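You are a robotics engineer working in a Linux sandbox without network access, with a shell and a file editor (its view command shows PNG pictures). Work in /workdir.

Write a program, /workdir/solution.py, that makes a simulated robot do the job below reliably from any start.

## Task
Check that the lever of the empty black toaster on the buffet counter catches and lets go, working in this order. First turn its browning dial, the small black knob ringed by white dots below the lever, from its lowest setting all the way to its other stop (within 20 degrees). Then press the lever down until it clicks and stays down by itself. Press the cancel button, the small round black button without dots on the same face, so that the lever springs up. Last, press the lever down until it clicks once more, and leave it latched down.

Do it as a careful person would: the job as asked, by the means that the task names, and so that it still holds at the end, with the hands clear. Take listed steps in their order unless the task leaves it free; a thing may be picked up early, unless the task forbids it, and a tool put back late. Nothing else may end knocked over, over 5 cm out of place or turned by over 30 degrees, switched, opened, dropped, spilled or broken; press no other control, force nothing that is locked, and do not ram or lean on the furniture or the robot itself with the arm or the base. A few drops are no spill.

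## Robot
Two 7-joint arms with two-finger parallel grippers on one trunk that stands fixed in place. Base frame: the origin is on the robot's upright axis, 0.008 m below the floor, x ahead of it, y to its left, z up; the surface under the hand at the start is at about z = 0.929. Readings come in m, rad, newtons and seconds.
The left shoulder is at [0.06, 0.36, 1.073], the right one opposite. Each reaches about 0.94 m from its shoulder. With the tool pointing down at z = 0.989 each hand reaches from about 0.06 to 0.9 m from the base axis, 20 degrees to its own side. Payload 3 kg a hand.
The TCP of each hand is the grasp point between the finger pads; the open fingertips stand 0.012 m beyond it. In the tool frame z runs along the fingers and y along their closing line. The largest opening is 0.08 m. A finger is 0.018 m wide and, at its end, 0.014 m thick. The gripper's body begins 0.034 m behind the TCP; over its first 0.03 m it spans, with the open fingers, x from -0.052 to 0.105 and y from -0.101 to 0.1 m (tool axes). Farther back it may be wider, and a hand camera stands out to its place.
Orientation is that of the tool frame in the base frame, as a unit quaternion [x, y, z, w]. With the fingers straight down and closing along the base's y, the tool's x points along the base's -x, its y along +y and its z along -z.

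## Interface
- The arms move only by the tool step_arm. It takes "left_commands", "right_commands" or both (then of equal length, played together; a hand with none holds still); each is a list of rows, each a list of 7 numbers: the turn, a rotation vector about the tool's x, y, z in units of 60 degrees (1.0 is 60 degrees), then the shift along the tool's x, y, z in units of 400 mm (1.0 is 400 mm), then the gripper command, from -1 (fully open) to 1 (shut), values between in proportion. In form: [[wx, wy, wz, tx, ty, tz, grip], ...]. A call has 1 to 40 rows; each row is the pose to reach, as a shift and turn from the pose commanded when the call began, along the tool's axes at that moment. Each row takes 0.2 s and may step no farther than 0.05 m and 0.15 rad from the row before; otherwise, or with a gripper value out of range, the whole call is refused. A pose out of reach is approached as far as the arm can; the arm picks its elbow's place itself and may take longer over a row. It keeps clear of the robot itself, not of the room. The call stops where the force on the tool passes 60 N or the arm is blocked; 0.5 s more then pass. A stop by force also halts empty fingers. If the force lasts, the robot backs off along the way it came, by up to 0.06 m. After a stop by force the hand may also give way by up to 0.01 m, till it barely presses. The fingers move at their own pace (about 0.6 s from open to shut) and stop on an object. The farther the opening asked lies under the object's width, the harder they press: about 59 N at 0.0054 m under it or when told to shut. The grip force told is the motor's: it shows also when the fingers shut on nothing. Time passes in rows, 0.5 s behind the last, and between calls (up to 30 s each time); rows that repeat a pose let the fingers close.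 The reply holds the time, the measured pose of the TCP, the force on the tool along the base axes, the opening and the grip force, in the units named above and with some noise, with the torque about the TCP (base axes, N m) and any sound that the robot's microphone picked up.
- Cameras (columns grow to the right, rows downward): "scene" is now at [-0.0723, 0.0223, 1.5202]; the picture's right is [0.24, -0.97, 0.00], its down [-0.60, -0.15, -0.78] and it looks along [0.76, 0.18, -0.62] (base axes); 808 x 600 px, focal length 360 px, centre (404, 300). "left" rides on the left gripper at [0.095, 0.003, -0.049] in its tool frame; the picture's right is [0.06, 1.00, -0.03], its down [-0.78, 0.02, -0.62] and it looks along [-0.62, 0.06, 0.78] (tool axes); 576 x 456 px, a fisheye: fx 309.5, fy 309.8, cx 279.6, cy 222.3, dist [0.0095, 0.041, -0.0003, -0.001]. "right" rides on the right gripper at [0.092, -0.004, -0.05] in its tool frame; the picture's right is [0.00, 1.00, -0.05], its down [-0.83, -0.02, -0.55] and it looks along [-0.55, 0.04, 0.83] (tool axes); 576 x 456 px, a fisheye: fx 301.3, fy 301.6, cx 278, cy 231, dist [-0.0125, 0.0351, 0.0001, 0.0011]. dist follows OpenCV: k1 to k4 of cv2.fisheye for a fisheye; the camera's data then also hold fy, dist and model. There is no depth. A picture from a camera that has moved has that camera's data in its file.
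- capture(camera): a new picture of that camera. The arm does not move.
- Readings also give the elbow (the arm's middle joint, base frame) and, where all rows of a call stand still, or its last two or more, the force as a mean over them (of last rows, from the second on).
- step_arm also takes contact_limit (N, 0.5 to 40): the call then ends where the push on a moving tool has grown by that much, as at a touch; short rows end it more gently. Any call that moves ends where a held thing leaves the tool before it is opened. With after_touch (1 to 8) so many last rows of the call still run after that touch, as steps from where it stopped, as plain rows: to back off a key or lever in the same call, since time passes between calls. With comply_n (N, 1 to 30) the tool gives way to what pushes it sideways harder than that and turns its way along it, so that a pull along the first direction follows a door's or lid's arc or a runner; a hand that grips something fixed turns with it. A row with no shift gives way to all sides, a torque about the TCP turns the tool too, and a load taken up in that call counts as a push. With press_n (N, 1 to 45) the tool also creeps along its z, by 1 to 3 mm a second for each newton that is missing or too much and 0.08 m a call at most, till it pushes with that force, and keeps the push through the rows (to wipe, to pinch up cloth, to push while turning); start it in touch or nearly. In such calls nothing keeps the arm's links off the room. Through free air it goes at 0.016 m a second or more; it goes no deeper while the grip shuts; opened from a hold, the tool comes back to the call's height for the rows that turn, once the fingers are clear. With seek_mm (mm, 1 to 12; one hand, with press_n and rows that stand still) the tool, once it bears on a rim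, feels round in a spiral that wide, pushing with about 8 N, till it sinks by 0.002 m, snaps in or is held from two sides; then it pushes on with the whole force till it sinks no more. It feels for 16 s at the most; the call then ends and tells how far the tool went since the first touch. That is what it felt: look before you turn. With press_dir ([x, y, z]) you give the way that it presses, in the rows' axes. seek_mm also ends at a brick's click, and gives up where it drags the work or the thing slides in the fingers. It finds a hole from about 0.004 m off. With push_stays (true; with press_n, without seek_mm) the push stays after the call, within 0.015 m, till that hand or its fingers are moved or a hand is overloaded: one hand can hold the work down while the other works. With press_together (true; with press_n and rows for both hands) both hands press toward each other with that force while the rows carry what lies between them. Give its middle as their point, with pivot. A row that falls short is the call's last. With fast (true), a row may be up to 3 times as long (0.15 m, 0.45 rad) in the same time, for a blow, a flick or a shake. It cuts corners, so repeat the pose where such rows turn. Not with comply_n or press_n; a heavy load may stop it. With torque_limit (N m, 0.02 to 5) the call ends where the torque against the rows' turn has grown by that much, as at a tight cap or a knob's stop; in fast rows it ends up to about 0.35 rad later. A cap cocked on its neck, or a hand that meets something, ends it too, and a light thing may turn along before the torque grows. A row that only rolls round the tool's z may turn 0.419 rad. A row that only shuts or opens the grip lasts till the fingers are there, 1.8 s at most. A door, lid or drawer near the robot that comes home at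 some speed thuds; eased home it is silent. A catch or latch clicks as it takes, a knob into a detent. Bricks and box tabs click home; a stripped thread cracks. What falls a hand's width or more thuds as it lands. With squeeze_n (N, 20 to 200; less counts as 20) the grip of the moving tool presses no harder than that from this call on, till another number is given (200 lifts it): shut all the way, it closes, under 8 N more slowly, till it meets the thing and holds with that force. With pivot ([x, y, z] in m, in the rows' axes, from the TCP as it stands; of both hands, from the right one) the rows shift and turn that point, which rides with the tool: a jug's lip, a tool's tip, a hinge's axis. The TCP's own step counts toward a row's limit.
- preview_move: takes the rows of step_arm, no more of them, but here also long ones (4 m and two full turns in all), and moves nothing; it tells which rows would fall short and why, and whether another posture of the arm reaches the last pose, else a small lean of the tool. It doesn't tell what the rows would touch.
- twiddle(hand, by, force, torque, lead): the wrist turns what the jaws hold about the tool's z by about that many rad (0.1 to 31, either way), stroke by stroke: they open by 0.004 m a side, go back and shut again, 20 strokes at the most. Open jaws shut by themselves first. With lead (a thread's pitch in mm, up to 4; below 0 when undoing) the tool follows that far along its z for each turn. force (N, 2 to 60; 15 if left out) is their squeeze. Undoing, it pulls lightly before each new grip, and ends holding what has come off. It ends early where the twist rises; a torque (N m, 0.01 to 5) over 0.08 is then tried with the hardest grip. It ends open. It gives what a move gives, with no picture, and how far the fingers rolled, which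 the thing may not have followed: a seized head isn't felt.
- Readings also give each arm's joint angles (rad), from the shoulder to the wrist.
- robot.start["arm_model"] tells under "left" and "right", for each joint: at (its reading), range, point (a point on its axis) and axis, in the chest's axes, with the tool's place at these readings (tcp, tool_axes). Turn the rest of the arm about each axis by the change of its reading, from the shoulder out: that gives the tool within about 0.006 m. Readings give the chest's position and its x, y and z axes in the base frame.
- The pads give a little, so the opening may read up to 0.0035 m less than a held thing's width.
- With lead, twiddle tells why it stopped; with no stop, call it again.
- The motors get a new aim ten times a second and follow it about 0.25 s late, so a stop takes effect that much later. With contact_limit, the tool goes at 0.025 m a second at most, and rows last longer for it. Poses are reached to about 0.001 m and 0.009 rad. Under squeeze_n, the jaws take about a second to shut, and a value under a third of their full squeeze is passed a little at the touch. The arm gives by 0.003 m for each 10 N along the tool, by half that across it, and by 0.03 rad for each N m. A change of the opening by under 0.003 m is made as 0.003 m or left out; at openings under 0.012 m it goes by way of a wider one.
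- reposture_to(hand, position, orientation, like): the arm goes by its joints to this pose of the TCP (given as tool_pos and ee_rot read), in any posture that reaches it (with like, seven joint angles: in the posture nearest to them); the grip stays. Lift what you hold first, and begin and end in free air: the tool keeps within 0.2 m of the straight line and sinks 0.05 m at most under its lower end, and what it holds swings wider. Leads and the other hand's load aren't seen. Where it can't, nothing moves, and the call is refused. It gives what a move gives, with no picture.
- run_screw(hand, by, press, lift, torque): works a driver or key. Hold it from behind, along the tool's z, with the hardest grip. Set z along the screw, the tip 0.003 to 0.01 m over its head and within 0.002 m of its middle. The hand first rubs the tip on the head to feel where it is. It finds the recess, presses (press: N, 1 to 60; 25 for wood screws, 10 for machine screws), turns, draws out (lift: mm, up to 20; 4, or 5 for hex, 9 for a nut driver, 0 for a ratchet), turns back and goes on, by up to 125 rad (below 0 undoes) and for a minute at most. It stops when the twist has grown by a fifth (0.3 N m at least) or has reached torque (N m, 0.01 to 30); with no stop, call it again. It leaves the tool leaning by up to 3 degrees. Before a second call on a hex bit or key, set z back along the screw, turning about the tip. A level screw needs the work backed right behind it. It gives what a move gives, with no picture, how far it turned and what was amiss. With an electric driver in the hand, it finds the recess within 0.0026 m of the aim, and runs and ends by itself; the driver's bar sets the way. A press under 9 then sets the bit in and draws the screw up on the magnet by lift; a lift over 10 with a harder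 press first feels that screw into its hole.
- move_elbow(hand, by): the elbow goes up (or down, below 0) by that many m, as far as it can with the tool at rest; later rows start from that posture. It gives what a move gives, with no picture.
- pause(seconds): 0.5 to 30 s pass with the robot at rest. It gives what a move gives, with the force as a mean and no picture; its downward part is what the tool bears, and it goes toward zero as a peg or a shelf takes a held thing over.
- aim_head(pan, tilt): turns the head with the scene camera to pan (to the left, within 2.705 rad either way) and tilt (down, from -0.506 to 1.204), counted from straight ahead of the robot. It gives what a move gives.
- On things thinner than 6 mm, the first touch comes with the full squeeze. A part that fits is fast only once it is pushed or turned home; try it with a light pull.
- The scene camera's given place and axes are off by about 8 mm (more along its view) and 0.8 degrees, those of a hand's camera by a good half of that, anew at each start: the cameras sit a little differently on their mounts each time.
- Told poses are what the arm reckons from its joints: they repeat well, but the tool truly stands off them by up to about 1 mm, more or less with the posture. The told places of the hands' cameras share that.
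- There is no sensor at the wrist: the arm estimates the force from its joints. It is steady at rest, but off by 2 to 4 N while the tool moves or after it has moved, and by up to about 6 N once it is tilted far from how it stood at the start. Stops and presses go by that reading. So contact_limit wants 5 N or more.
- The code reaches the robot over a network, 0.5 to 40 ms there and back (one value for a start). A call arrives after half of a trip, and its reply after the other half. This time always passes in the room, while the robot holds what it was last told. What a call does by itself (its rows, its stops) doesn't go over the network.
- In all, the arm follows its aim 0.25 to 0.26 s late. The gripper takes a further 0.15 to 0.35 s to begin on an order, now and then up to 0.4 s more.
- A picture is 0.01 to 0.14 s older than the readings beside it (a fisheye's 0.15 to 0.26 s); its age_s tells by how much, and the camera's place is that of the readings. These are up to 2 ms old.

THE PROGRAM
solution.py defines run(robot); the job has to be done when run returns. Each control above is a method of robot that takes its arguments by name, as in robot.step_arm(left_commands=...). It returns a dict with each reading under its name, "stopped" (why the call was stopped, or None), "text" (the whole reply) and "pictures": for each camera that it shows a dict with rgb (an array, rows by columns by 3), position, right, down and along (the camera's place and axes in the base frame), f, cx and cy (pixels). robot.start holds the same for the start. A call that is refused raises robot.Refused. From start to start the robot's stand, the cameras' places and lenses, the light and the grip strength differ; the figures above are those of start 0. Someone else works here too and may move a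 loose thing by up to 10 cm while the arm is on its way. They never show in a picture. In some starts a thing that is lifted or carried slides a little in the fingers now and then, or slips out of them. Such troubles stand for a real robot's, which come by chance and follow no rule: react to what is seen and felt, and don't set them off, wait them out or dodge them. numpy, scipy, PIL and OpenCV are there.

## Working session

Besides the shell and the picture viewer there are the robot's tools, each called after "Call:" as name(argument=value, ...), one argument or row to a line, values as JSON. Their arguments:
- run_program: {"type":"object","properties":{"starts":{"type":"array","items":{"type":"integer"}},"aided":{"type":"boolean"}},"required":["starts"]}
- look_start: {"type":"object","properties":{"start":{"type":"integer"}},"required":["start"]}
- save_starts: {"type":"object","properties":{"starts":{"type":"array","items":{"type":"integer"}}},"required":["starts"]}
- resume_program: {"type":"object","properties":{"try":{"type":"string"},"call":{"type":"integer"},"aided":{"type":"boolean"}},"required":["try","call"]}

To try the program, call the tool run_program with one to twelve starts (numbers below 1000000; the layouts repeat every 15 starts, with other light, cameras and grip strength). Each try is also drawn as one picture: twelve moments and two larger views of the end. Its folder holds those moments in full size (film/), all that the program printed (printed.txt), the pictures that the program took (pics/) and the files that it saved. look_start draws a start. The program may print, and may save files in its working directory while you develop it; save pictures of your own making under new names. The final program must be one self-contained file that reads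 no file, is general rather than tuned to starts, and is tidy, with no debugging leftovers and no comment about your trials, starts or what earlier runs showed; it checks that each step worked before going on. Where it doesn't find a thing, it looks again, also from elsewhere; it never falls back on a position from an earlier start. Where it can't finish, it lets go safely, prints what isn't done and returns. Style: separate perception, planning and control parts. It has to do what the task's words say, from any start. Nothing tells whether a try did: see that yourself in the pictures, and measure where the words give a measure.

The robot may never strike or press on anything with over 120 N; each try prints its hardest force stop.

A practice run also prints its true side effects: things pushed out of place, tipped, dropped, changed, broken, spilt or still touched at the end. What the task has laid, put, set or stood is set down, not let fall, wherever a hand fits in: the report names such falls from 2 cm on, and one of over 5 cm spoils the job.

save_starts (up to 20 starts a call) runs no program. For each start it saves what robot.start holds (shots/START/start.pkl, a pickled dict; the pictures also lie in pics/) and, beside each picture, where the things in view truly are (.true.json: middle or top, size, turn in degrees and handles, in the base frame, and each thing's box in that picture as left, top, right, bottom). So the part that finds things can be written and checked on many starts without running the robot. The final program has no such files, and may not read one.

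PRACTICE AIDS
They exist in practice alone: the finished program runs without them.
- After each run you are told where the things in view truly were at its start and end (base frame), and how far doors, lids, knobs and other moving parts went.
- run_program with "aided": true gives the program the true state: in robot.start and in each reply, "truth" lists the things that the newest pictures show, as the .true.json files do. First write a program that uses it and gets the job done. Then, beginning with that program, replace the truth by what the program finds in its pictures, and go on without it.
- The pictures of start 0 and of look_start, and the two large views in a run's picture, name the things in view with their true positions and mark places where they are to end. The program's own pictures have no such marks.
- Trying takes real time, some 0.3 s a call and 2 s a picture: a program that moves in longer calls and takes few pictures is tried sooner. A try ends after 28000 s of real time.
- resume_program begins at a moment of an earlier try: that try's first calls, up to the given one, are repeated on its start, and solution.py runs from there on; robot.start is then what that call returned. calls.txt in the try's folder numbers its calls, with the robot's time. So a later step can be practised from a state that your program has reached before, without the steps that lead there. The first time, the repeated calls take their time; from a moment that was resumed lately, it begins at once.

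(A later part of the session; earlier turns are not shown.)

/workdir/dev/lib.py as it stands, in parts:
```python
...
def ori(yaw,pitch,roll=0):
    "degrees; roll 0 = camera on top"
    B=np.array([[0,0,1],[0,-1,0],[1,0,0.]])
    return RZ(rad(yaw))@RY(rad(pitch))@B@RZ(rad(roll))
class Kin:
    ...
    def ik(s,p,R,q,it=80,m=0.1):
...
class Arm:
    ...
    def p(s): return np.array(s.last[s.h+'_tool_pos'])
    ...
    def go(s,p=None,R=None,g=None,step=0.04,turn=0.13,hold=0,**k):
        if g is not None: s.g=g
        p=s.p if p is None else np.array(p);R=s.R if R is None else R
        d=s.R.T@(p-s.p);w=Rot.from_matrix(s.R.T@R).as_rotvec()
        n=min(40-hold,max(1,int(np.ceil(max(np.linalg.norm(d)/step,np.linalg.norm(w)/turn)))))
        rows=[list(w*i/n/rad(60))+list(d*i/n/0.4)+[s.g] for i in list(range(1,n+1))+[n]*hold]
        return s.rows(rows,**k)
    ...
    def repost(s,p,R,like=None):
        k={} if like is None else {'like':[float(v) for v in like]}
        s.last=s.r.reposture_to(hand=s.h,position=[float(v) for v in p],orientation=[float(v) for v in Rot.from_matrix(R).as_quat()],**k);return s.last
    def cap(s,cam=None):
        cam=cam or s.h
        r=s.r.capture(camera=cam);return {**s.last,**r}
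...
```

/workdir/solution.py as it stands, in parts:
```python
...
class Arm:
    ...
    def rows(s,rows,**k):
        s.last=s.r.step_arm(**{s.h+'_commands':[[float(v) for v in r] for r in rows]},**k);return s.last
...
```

View /workdir/pics/a.png

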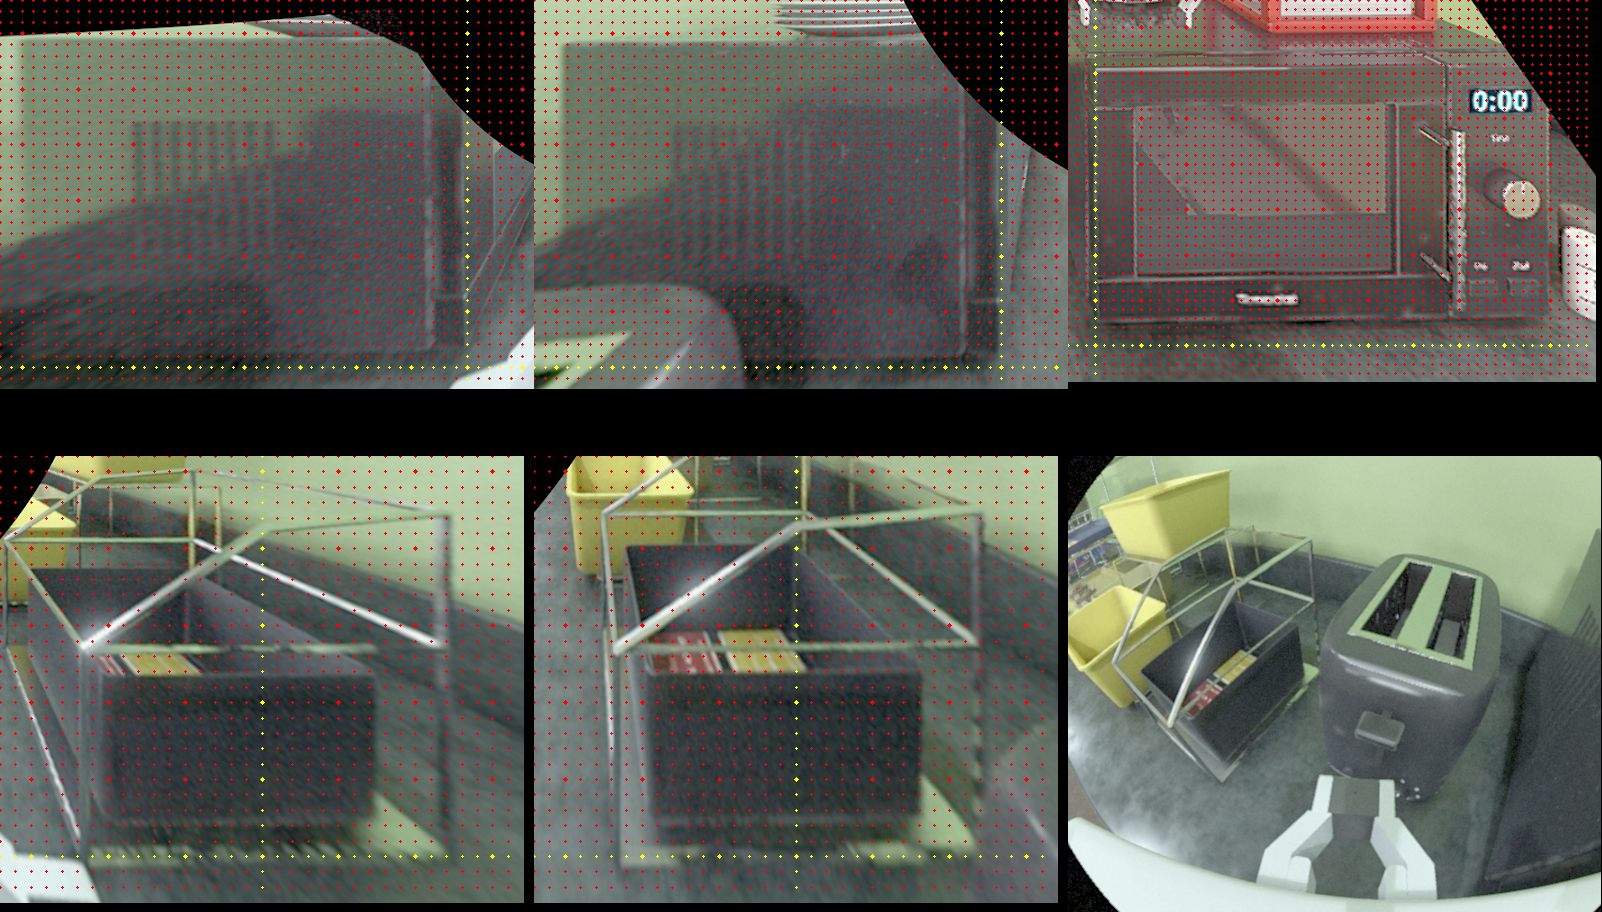

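```bash
cd /workdir
cat > dev/e6.py <<'E'
def run(robot):
    np.set_printoptions(precision=4,suppress=True,linewidth=150)
    A=Arm(robot,'left');B=Arm(robot,'right')
    A.go(p=[.35,.4,1.3],g=1)
    B.go(p=[.35,-.4,1.3],g=1)
    for X,sg in((A,1),(B,-1)):
        c=robot.start['pictures'][X.h];print(X.h,(c['position']-robot.start[X.h+'_tool_pos'])*[-1,1,-1],c['along']*[-1,1,-1])
        X.go([.5,0,1.2],ori(0,70,180))
        for o in [(0,75,180),(0,60,180),(0,50,180),(0,40,180),(0,30,180),(0,20,180),(0,10,180),(0,20,150),(0,20,210),(0,40,150),(0,40,210),(0,70,180)]:
            R=ori(*o)
            X.go([.56,0.0,1.09],R)
            pts=np.array([[.13,0,-.03],[0,0,.02],[.03,.1,-.04],[.03,-.1,-.04]])
            z=0.917-(pts@R.T)[:,2].min()+0.01
            X.go([.56,0,z],R)
            X.go([.56,0,0.917],R,contact_limit=6,step=.003)
            print(o,'%.4f'%(X.p[2]-.917),end='; ')
            X.go([.56,0,1.09],R)
        X.go([.35,.4*sg,1.3],ori(0,90,180))
E
cat dev/lib.py dev/e6.py > solution.py; python3 -c "
import pickle,numpy as np
for h in ('left','right'):
  D=[pickle.load(open(f'shots/{s}/start.pkl','rb')) for s in range(20)]
  P=np.array([np.r_[(d['pictures'][h]['position']-d[h+'_tool_pos'])*[-1,1,-1],d['pictures'][h]['along']*[-1,1,-1],d['pictures'][h]['f']] for d in D]);print(P.min(0).round(3),P.max(0).round(3))
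print([d['pictures']['scene']['f'] for d in D])"
```

```text
[ 8.300e-02 -5.000e-03 -5.100e-02 -6.190e-01 -6.900e-02  7.840e-01
  2.772e+02] [ 9.500e-02  7.000e-03 -4.500e-02 -4.910e-01  5.900e-02  8.700e-01
  3.148e+02]
[ 8.200e-02 -5.000e-03 -5.100e-02 -6.250e-01 -7.200e-02  7.780e-01
  2.744e+02] [ 9.400e-02  7.000e-03 -4.500e-02 -5.020e-01  6.600e-02  8.630e-01
  3.156e+02]
[359.6, 376.7, 330.3, 354.3, 330.7, 346.2, 345.7, 371.2, 392.2, 324.0, 397.0, 342.9, 409.3, 371.8, 355.2, 307.6, 363.1, 400.4, 330.3, 345.8]
```

Call:
run_program(
  starts=[7],
)

```text
start 7: the program ran to its end; ended at 193 s after 102 calls; force stops 0; side effects: toaster lever was not taken as far as it goes; picture: runs/008_start7/film.png
truly, at the start (base frame, m): toaster browning dial middle [0.644, -0.022, 0.955], turned to 0.0 degrees (shut 0.0, open 250.0); toaster lever middle [0.753, 0.012, 1.043], slid to -0.0 (shut 0.0, open 0.076); breakfast plate middle [0.704, -0.255, 1.24], turned -92.0 degrees; breakfast plate middle [0.704, -0.256, 1.233], turned -99.0 degrees; breakfast plate middle [0.704, -0.256, 1.227], turned -97.0 degrees; breakfast plate middle [0.704, -0.256, 1.22], turned -94.0 degrees; microwave door middle [0.558, -0.342, 1.07], turned to 0.0 degrees (shut 0.0, open 100.0); dispenser napkin middle [0.69, -0.505, 1.307], its own corners [[0.641, -0.427, 1.307], [0.629, -0.566, 1.307], [0.735, -0.58, 1.308], [0.748, -0.442, 1.309]], 100% lying open; napkin dispenser middle [0.69, -0.502, 1.297], turned -94.0 degrees; dispenser napkin middle [0.694, -0.505, 1.306], its own corners [[0.645, -0.427, 1.306], [0.632, -0.566, 1.306], [0.739, -0.581, 1.308], [0.752, -0.442, 1.306]], 100% lying open; wrapped napkin refill middle [0.69, -0.502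, 1.267], turned -94.0 degrees; tea caddy middle [0.689, 0.257, 0.976], turned -96.0 degrees; wire tea rack middle [0.689, 0.257, 1.031], turned -96.0 degrees; tea sachet middle [0.646, 0.228, 0.932], turned -97.0 degrees; tea sachet middle [0.652, 0.294, 0.932], turned -96.0 degrees; tea sachet middle [0.726, 0.219, 0.932], turned -97.0 degrees
truly, at the end (base frame, m): toaster browning dial middle [0.644, -0.022, 0.955], turned to 0.0 degrees (shut 0.0, open 250.0); toaster lever middle [0.753, 0.012, 1.043], slid to -0.0 (shut 0.0, open 0.076); microwave door middle [0.558, -0.342, 1.07], turned to 0.0 degrees (shut 0.0, open 100.0); microwave time dial middle [0.517, -0.589, 1.076], turned to 0.0 degrees (shut 0.0, open 330.0); wrapped napkin refill middle [0.69, -0.502, 1.267], turned -94.0 degrees; napkin dispenser middle [0.69, -0.502, 1.297], turned -94.0 degrees; breakfast plate middle [0.704, -0.255, 1.24], turned -92.0 degrees; breakfast plate middle [0.704, -0.256, 1.233], turned -99.0 degrees; breakfast plate middle [0.704, -0.256, 1.227], turned -97.0 degrees; breakfast plate middle [0.704, -0.256, 1.22], turned -94.0 degrees; microwave stop button middle [0.528, -0.568, 0.967], slid to -0.0 (shut 0.0, open 0.002); microwave start button middle [0.525, -0.612, 0.967], slid to -0.0 (shut 0.0, open 0.002); jam portion middle [0.603, 0.462, 0.944], turned -4.0 degrees
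truly, parts that move: toaster browning dial turns from 0 (shut) to 250 (open) degrees: 0 at the start, 0 to 0 on the way, 0 at the end; toaster lever slides from 0 (shut) to 76 (open) mm: -0 at the start, -0 to -0 on the way, -0 at the end; microwave door turns from 0 (shut) to 100 (open) degrees: 0 at the start, 0 to 0 on the way, 0 at the end; microwave time dial turns from 0 (shut) to 330 (open) degrees: 0 at the start, 0 to 0 on the way, 0 at the end; microwave stop button slides from 0 (shut) to 2 (open) mm: -0 at the start, -0 to -0 on the way, -0 at the end; microwave start button slides from 0 (shut) to 2 (open) mm: -0 at the start, -0 to -0 on the way, -0 at the end; stirrer drawer slides from 0 (shut) to 380 (open) mm: 0 at the start, 0 to 0 on the way, 0 at the end; microwave turntable turns from 0 (shut) to 90 (open) degrees: 0 at the start, 0 to 0 on the way, 0 at the end
left [ 0.0889  0.0017 -0.0478] [-0.5375 -0.0475  0.8419]
(0, 75, 180) 0.0143; (0, 60, 180) 0.0151; (0, 50, 180) 0.0233; (0, 40, 180) 0.0405; (0, 30, 180) 0.0596; (0, 20, 180) 0.0782; (0, 10, 180) 0.0949; (0, 20, 150) 0.0790; (0, 20, 210) 0.0708; (0, 40, 150) 0.0364; (0, 40, 210) 0.0356; (0, 70, 180) 0.0145; right [ 0.0865  0.0067 -0.0487] [-0.5821 -0.0075  0.8131]
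(0, 75, 180) 0.0139; (0, 60, 180) 0.0148; (0, 50, 180) 0.0230; (0, 40, 180) 0.0407; (0, 30, 180) 0.0590; (0, 20, 180) 0.0791; (0, 10, 180) 0.0958; (0, 20, 150) 0.0706; (0, 20, 210) 0.0784; (0, 40, 150) 0.0363; (0, 40, 210) 0.0368; (0, 70, 180) 0.0152;
```

```bash
cd /workdir/dev
cat > s1_base.py <<'E'
"""Test a toaster: dial to its far stop, latch the lever, cancel, latch again.

The file has four parts: shapes, perception, planning and control.
Lengths are in metres and angles in radians unless a name says degrees.
"""
from dataclasses import dataclass, replace
from itertools import product

import cv2
import numpy as np
from scipy.ndimage import map_coordinates
from scipy.optimize import least_squares
from scipy.spatial.transform import Rotation

DEG = np.pi / 180
X, Y, Z = np.eye(3)


class Unfinished(Exception):
    """A step could not be done; the message says why."""


# =============================================================================
# Shapes
# =============================================================================

def turn(axis, angle):
    """Rotation matrix about a unit axis."""
    return cv2.Rodrigues(np.asarray(axis, float) * angle)[0]


def rotvec(matrix):
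    return Rotation.from_matrix(matrix).as_rotvec()


@dataclass(frozen=True)
class Place:
    """Where a thing stands on the counter. Its x runs into it, y to the left, z up."""
    x: float
    y: float
    z: float
    yaw: float
    scale: float = 1.0

    @property
    def origin(self):
        return np.array([self.x, self.y, self.z])

    @property
    def axes(self):
        return turn(Z, self.yaw)

    def world(self, local):
        return self.origin + self.scale * np.asarray(local) @ self.axes.T

    def local(self, world):
        return (np.asarray(world) - self.origin) @ self.axes / self.scale

    def swivelled(self, angle, about):
        """This place after a turn about an upright axis through a local point."""
        pivot = self.world(about)
        x, y, _ = pivot + turn(Z, angle) @ (self.origin - pivot)
        return replace(self, x=x, y=y, yaw=self.yaw + angle)


ROUGH_COUNTER_Z = 0.923

# The toaster, counted from the foot of the middle of its control face.
TOASTER_SIZE = np.array([0.27, 0.17, 0.19])
TOASTER_CORNER = 0.045
PLATE_CENTRE = np.array([0.135, 0.0, 0.1918])
PLATE_HALF = (0.091, 0.052)
SLOT_HALF_LENGTH, SLOT_INNER, SLOT_OUTER = 0.082, 0.013, 0.043
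DIAL = np.array([0.0, -0.03, 0.038])
DIAL_DIAMETER = 0.0228
DIAL_RANGE = 250 * DEG
NUMERAL_RADIUS = 0.0225
NUMERAL_ANGLES = np.array([0, 50, 100, 250]) * DEG  # those that the knob doesn't hide from above
POINTER_PROUD = 0.0115
CANCEL = np.array([-0.0038, 0.03, 0.038])
LEVER_TOP = np.array([-0.012, 0.0, 0.163])
LEVER_SIZE = np.array([0.019, 0.032, 0.010])
LEVER_TRAVEL = 0.076


def on_dial(angle, radius, proud=0.0):
    """Toaster points round the dial; the angle runs clockwise from the top."""
    angle, radius = np.broadcast_arrays(angle, radius)
    return DIAL + np.stack([np.full(angle.shape, -proud), -radius * np.sin(angle), radius * np.cos(angle)], -1)


E
cat > s2_perc.py <<'E'
# =============================================================================
# Perception
# =============================================================================

class View:
    """A picture with its camera. The mount error is a shift and a turn in the camera's axes."""

    def __init__(self, picture, mount_error=np.zeros(6)):
        self.picture = picture
        u, _, vt = np.linalg.svd(np.column_stack([picture[k] for k in ("right", "down", "along")]))
        self.position = np.asarray(picture["position"]) + u @ vt @ mount_error[:3]
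        self.axes = u @ vt @ turn(mount_error[3:], 1.0)
        self.focal = np.array([picture["f"], picture.get("fy", picture["f"])])
        self.centre = np.array([picture["cx"], picture["cy"]])
        self.fisheye = picture.get("dist")

    def grey(self, blur=0.6):
        grey = cv2.cvtColor(np.asarray(self.picture["rgb"], np.uint8), cv2.COLOR_RGB2GRAY)
        return cv2.GaussianBlur(grey.astype(np.float32), (0, 0), blur)

    def project(self, points):
        ray = (np.asarray(points) - self.position) @ self.axes
        if self.fisheye is None:
            return ray[..., :2] / np.maximum(ray[..., 2:], 1e-3) * self.focal + self.centre
        across = np.hypot(ray[..., 0], ray[..., 1]) + 1e-12
        angle = np.arctan2(across, ray[..., 2])
        bent = angle * np.polyval([*self.fisheye[::-1], 1.0], angle ** 2)
        return ray[..., :2] * (bent / across)[..., None] * self.focal + self.centre

    def sample(self, image, points):
        """The image's values at a 2-D array of points in the room; 0 outside the picture."""
        pixels = self.project(points).astype(np.float32)
        return cv2.remap(image, pixels[..., 0], pixels[..., 1], cv2.INTER_LINEAR)

    def sees(self, points, border=6):
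        pixels = self.project(points)
        size = np.array(self.picture["rgb"].shape[1::-1])
        inside = np.all((pixels > border) & (pixels < size - border), axis=-1)
        if self.fisheye is not None:
            inside &= np.linalg.norm(pixels - self.centre, axis=-1) < 0.54 * size[0] - border
        return inside


def plane_grid(origin, row_axis, rows, column_axis, columns):
    return origin + rows[:, None, None] * row_axis + columns[None, :, None] * column_axis


def plate_pattern(yaw, cell):
    """Brightness and mask of the toaster's top from above: a bright plate with two dark slots."""
    ticks = np.arange(-45, 46) * cell
    along, across, _ = np.abs(plane_grid(np.zeros(3), X, ticks, Y, ticks) @ turn(Z, yaw)).transpose(2, 0, 1)
    pattern = np.where((along < PLATE_HALF[0]) & (across < PLATE_HALF[1]), 1.0, 0.3)
    pattern[(along < SLOT_HALF_LENGTH) & (across > SLOT_INNER) & (across < SLOT_OUTER)] = 0.0
    mask = (along < PLATE_HALF[0] + 0.015) & (across < PLATE_HALF[1] + 0.015)
    return cv2.GaussianBlur(pattern.astype(np.float32), (0, 0), 0.7), mask.astype(np.float32)


def find_toaster(view, counter_z, near=(0.8, 0.0), reach=(0.5, 0.9)):
    """The toaster's rough place from its slotted top, or None."""
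    cell = 0.003
    xs, ys = (np.arange(c - r, c + r, cell) for c, r in zip(near, reach))
    top = view.sample(view.grey(), plane_grid((counter_z + PLATE_CENTRE[2]) * Z, X, xs, Y, ys))
    best_match, best = 0.62, None
    for yaw in np.arange(-87, 90, 3) * DEG:
        pattern, mask = plate_pattern(yaw, cell)
        count = mask.sum()
        pattern = (pattern - (pattern * mask).sum() / count) * mask
        spread = cv2.filter2D(top * top, -1, mask) - cv2.filter2D(top, -1, mask) ** 2 / count
        match = cv2.filter2D(top, -1, pattern / np.linalg.norm(pattern)) / np.sqrt(np.abs(spread) + 50 * count)
        row, column = np.unravel_index(match.argmax(), match.shape)
        if match[row, column] > best_match:
            x, y, _ = np.array([xs[row], ys[column], 0.0]) - turn(Z, yaw) @ PLATE_CENTRE
            best_match, best = match[row, column], Place(x, y, counter_z, yaw)
    return best


E
cat > tr.py <<'E'
import json,glob,numpy as np,pickle
def load(*parts,sub=()):
    src=''.join(open('/workdir/dev/'+p).read() for p in parts)
    for a,b in sub:
        assert a in src,a
        src=src.replace(a,b)
    import types,sys
    m=types.ModuleType('sol');sys.modules['sol']=m;open('/tmp/sol.py','w').write(src);exec(compile(src,'/tmp/sol.py','exec'),m.__dict__);return m
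def shot_truth(s):
    T={}
    for f in glob.glob(f'/workdir/shots/{s}/pics/*.true.json'):
        for t in json.load(open(f))['things']: T.setdefault(t['name'],t)
    return T
def toaster_truth(T):
    d=T['toaster browning dial'];L=np.array(T['toaster lever']['centre'][:2])-T['toaster lever']['handles'][0][:2]
    yaw=(np.arctan2(L[1],L[0])+np.arctan2(d['axis'][1],d['axis'][0]))/2
    p=d['pivot'];return p[0]-.03*np.sin(yaw),p[1]+.03*np.cos(yaw),p[2]-.038,yaw
def err(P,t): return np.array([(P.x-t[0])*1e3,(P.y-t[1])*1e3,(P.z-t[2])*1e3,np.degrees(P.yaw-t[3])]).round(1)
E
cat > c1.py <<'E'
from tr import *
import time
S=load('s1_base.py','s2_perc.py',sub=[("    return best\n","    print('%.2f'%best_match,end=' ');return best\n"),("0.62, None","0.2, None")])
for s in range(20):
    d=pickle.load(open(f'../shots/{s}/start.pkl','rb'));t=toaster_truth(shot_truth(s));t0=time.time()
    P=S.find_toaster(S.View(d['pictures']['scene']),S.ROUGH_COUNTER_Z)
    p=dict(d['pictures']['scene']);v=S.View(p);u=v.project(S.Place(*t).world(S.PLATE_CENTRE)).astype(int);p['rgb']=p['rgb'].copy();p['rgb'][u[1]-25:u[1]+25,u[0]-40:u[0]+40]=40
    S.find_toaster(S.View(p),S.ROUGH_COUNTER_Z)
    print(s,err(P,t),round(time.time()-t0,1))
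E
python3 c1.py
```

```text
0.92 0.48 0 [ 0.2  0.8 -5.  -0.9] 2.2
0.90 0.51 1 [-1.6 -4.6 10.   1.5] 2.2
0.90 0.51 2 [12.5  4.9 -2.  -1.7] 2.2
0.86 0.55 3 [39.9 -0.2 -3.  -0.1] 2.2
0.93 0.48 4 [ 7.9 -0.8 -4.   0.9] 2.3
0.88 0.51 5 [18.3  5.  -5.  -0.8] 2.2
0.85 0.48 6 [-34.8   0.6  10.   -0.1] 2.3
0.84 0.51 7 [20.  -6.   6.  -1.8] 2.2
0.93 0.48 8 [ 3.7  0.2 -2.  -0.7] 2.2
0.87 0.58 9 [28.2 -2.4 -6.   2.3] 2.2
0.94 0.50 10 [-12.8 -13.7  -6.   -0.1] 2.2
0.90 0.52 11 [23.7  2.9 -2.   1.3] 2.2
0.68 0.50 12 [-74.8  -5.6  12.    1.4] 2.2
0.93 0.48 13 [18.4 -5.8  7.  -0.2] 2.2
0.93 0.48 14 [14.4  0.3  2.  -2. ] 2.2
0.91 0.50 15 [14.9 12.3 -5.   2.1] 2.2
0.91 0.54 16 [-10.6  -7.6  10.    1.5] 2.3
0.92 0.53 17 [ 9.5 -4.1 -2.  -1.7] 2.2
0.90 0.53 18 [ 4.  17.8 -3.  -0.3] 2.3
0.91 0.52 19 [-13.1  -6.8  -4.    0.9] 2.2
```

```bash
cd /workdir/dev; python3 - <<'E'
s=open('s2_perc.py').read()
i=s.index('def find_toaster')
s=s[:i]+'''def find_toaster(view, counter_z, near=(0.8, 0.0), reach=(0.5, 0.9), height_errors=(0.0,)):
    """The toaster's rough place from its slotted top, or None."""
    cell = 0.003
    xs, ys = (np.arange(c - r, c + r, cell) for c, r in zip(near, reach))
    tops = [view.sample(view.grey(), plane_grid((counter_z + PLATE_CENTRE[2] + error) * Z, X, xs, Y, ys))
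            for error in height_errors]
    best_match, best = 0.68, None
    for yaw, top in product(np.arange(-88, 90, 4) * DEG, tops):
        pattern, mask = plate_pattern(yaw, cell)
        count = mask.sum()
        pattern = (pattern - (pattern * mask).sum() / count) * mask
        spread = cv2.filter2D(top * top, -1, mask) - cv2.filter2D(top, -1, mask) ** 2 / count
        match = cv2.filter2D(top, -1, pattern / np.linalg.norm(pattern)) / np.sqrt(np.abs(spread) + 50 * count)
        row, column = np.unravel_index(match.argmax(), match.shape)
        if match[row, column] > best_match:
            x, y, _ = np.array([xs[row], ys[column], 0.0]) - turn(Z, yaw) @ PLATE_CENTRE
            best_match, best = match[row, column], Place(x, y, counter_z, yaw)
    return best


'''
open('s2_perc.py','w').write(s)
E
cat > e7.py <<'E'
def run(robot):
    np.set_printoptions(precision=2,suppress=True,linewidth=150)
    A=Arm(robot,'left');B=Arm(robot,'right')
    log=[]
    A.go(p=[.36,.36,1.36],g=1)
    B.go(p=[.36,-.36,1.36],g=1)
    robot.aim_head(pan=0.05,tilt=0.55)
    r=A.cap('scene');log.append(r)
    P=find_toaster(View(r['pictures']['scene']),ROUGH_COUNTER_Z,height_errors=(-.025,0,.025))
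    if P.y<-0.02: A,B=B,A
    K=Kin(robot.start,A.h)
    R=ori(0,15);p=P.origin+[-.2,0,.34]
    q,e=K.ik(p,R,[0.2,0,0.6,2.1,-1.7,0.8,-0.8])
    A.repost(p,R,q)
    r=A.cap();log.append(r)
    P2=find_toaster(View(r['pictures'][A.h]),ROUGH_COUNTER_Z,P.world(PLATE_CENTRE)[:2],(.3,.3))
    P=P2 or P
    for d,o in [((-.21,.12,.3),(-25,5,-15)),((-.23,.08,.17),(-25,0,0)),((-.23,0,.17),(0,0,0)),((-.23,-.08,.17),(25,0,0)),((-.21,-.08,.3),(25,10,15))]:
        A.go(P.origin+d,ori(*o));log.append(A.cap())
        if A.last['stopped'] or np.linalg.norm(A.p-P.origin-d)>.005: print(d,A.last['stopped'],A.q)
    print(A.h,P2 is not None)
    pickle.dump(log,open('log.pkl','wb'));pickle.dump(robot.start,open('start.pkl','wb'))
E
sed -e 's/\bX\b/XX/g' lib.py > /tmp/lib2.py; cat s1_base.py s2_perc.py lib.py e7.py > ../solution.py
cat > k2.py <<'E'
from lib import *
from tr import *
np.set_printoptions(precision=2,suppress=True)
for s in (0,3,12,13):
  st=pickle.load(open(f'../shots/{s}/start.pkl','rb'));t=toaster_truth(shot_truth(s));h='right' if t[1]<-.02 else 'left';K=Kin(st,h);q=[0.2,0,0.6,2.1,-1.7,0.8,-0.8]
  for d,o in [((-.2,0,.34),(0,15,0)),((-.21,.12,.3),(-25,5,-15)),((-.23,.08,.17),(-25,0,0)),((-.23,0,.17),(0,0,0)),((-.23,-.08,.17),(25,0,0)),((-.21,-.08,.3),(25,10,15))]:
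    q,e=K.ik(np.array(t[:3])+d,ori(*o),q,it=80 if d[2]>.33 else 15);print(s,h,q,round(e,4))
E
python3 k2.py
```

```text
0 left [ 0.79 -0.53 -0.76  2.29 -2.07  0.21 -1.38] 0.0
0 left [ 1.27 -1.08 -1.36  2.07 -2.73 -0.21 -1.2 ] 0.0
0 left [ 1.27 -1.62 -1.59  2.36 -2.76  0.06 -1.99] 0.0009
0 left [ 1.36 -1.49 -1.47  2.72 -2.76  0.94 -1.54] 0.0888
0 left [ 1.89 -1.21 -1.41  2.71 -2.76  1.87 -1.3 ] 0.0002
0 left [ 1.89 -1.23 -1.07  2.49 -2.37  1.77 -1.81] 0.0
3 left [ 0.39 -0.69  0.41  2.52 -1.26  0.61 -1.44] 0.0
3 left [ 0.78 -0.98 -0.36  2.77 -2.49  0.26 -0.65] 0.0
3 left [ 0.92 -0.82 -0.3   2.94 -2.75  0.78 -0.51] 0.0734
3 left [ 1.08 -0.36  0.06  2.78 -1.89  1.27 -0.67] 0.0
3 left [ 1.14  0.1   0.18  2.28 -1.45  1.71 -0.76] 0.0
3 left [ 1.1  -0.12  0.15  2.15 -1.35  1.58 -1.36] 0.0
12 right [ 0.3  -0.63  0.42  2.5  -1.36  0.54 -1.36] 0.0
12 right [ 0.09  0.08  1.16  2.04 -1.5   1.67 -1.32] 0.0
12 right [ 0.18  0.28  1.12  2.27 -1.63  1.86 -0.73] 0.0
12 right [ 0.01 -0.53  0.99  2.72 -1.87  0.86 -0.47] 0.0
12 right [ 0.21 -0.69  0.5   2.94 -2.76  0.72  0.13] 0.0431
12 right [ 0.48 -0.72  0.02  2.59 -2.76  0.14 -0.08] 0.0041
13 left [ 0.25 -0.68  0.16  2.56 -1.59  0.33 -1.35] 0.0
13 left [ 0.96 -1.06 -0.87  2.64 -2.76  0.16 -0.83] 0.0022
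13 left [ 1.22 -1.53 -1.49  2.93 -2.76  0.58 -1.55] 0.0975
13 left [ 1.81 -1.19 -1.27  2.94 -2.76  1.65 -1.24] 0.0338
13 left [ 2.63 -1.09 -1.43  2.6  -2.36  2.42 -1.05] 0.0
13 left [ 2.5  -1.08 -1.09  2.42 -2.16  2.27 -1.57] 0.0
```

```bash
cd /workdir/dev
cat > e7.py <<'E'
def run(robot):
    np.set_printoptions(precision=2,suppress=True,linewidth=150)
    A=Arm(robot,'left');B=Arm(robot,'right')
    log=[]
    A.go(p=[.36,.40,1.36],g=1)
    B.go(p=[.36,-.40,1.36],g=1)
    robot.aim_head(pan=0.05,tilt=0.55)
    r=A.cap('scene');log.append(r)
    P=find_toaster(View(r['pictures']['scene']),ROUGH_COUNTER_Z,height_errors=(-.025,0,.025))
    if P.y<-0.02 or P.yaw<-.2: A,B=B,A
    A.go(P.origin+[-.18,0,.4],ori(0,75,180))
    r=A.cap();log.append(r)
    P2=find_toaster(View(r['pictures'][A.h]),ROUGH_COUNTER_Z,P.world(PLATE_CENTRE)[:2],(.3,.3))
    P=P2 or P
    for d,o in [((-.2,.13,.33),(-30,70,180)),((-.25,.08,.17),(-25,60,180)),((-.2,0,.22),(0,65,180)),((-.25,-.08,.17),(25,60,180)),((-.22,-.1,.33),(25,70,180))]:
        A.go(P.origin+d,ori(*o));log.append(A.cap())
        if A.last['stopped'] or np.linalg.norm(A.p-P.origin-d)>.005: print(d,A.last['stopped'],A.q)
    print(A.h,P2 is not None)
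    if abs(P.yaw)<.1:
        print(robot.preview_move(**{A.h+'_commands':[[0,0,0,0,0,.1,1],[0,0,0,-2,0,0,1],[0,0,0,0,0,0,1]]}).__class__, {k:v for k,v in robot.preview_move(**{A.h+'_commands':[[0,0,0,0,0,.1,1],[0,0,0,-2,0,0,1],[0,0,0,0,0,0,1]]}).items() if k!='truth'},{k:v for k,v in robot.preview_move(**{A.h+'_commands':[[0,0,0,0,0,.1,1]]}).items() if k!='truth'})
    pickle.dump(log,open('log.pkl','wb'));pickle.dump(robot.start,open('start.pkl','wb'))
E
cat s1_base.py s2_perc.py lib.py e7.py > ../solution.py
```

```text
(no output)
```

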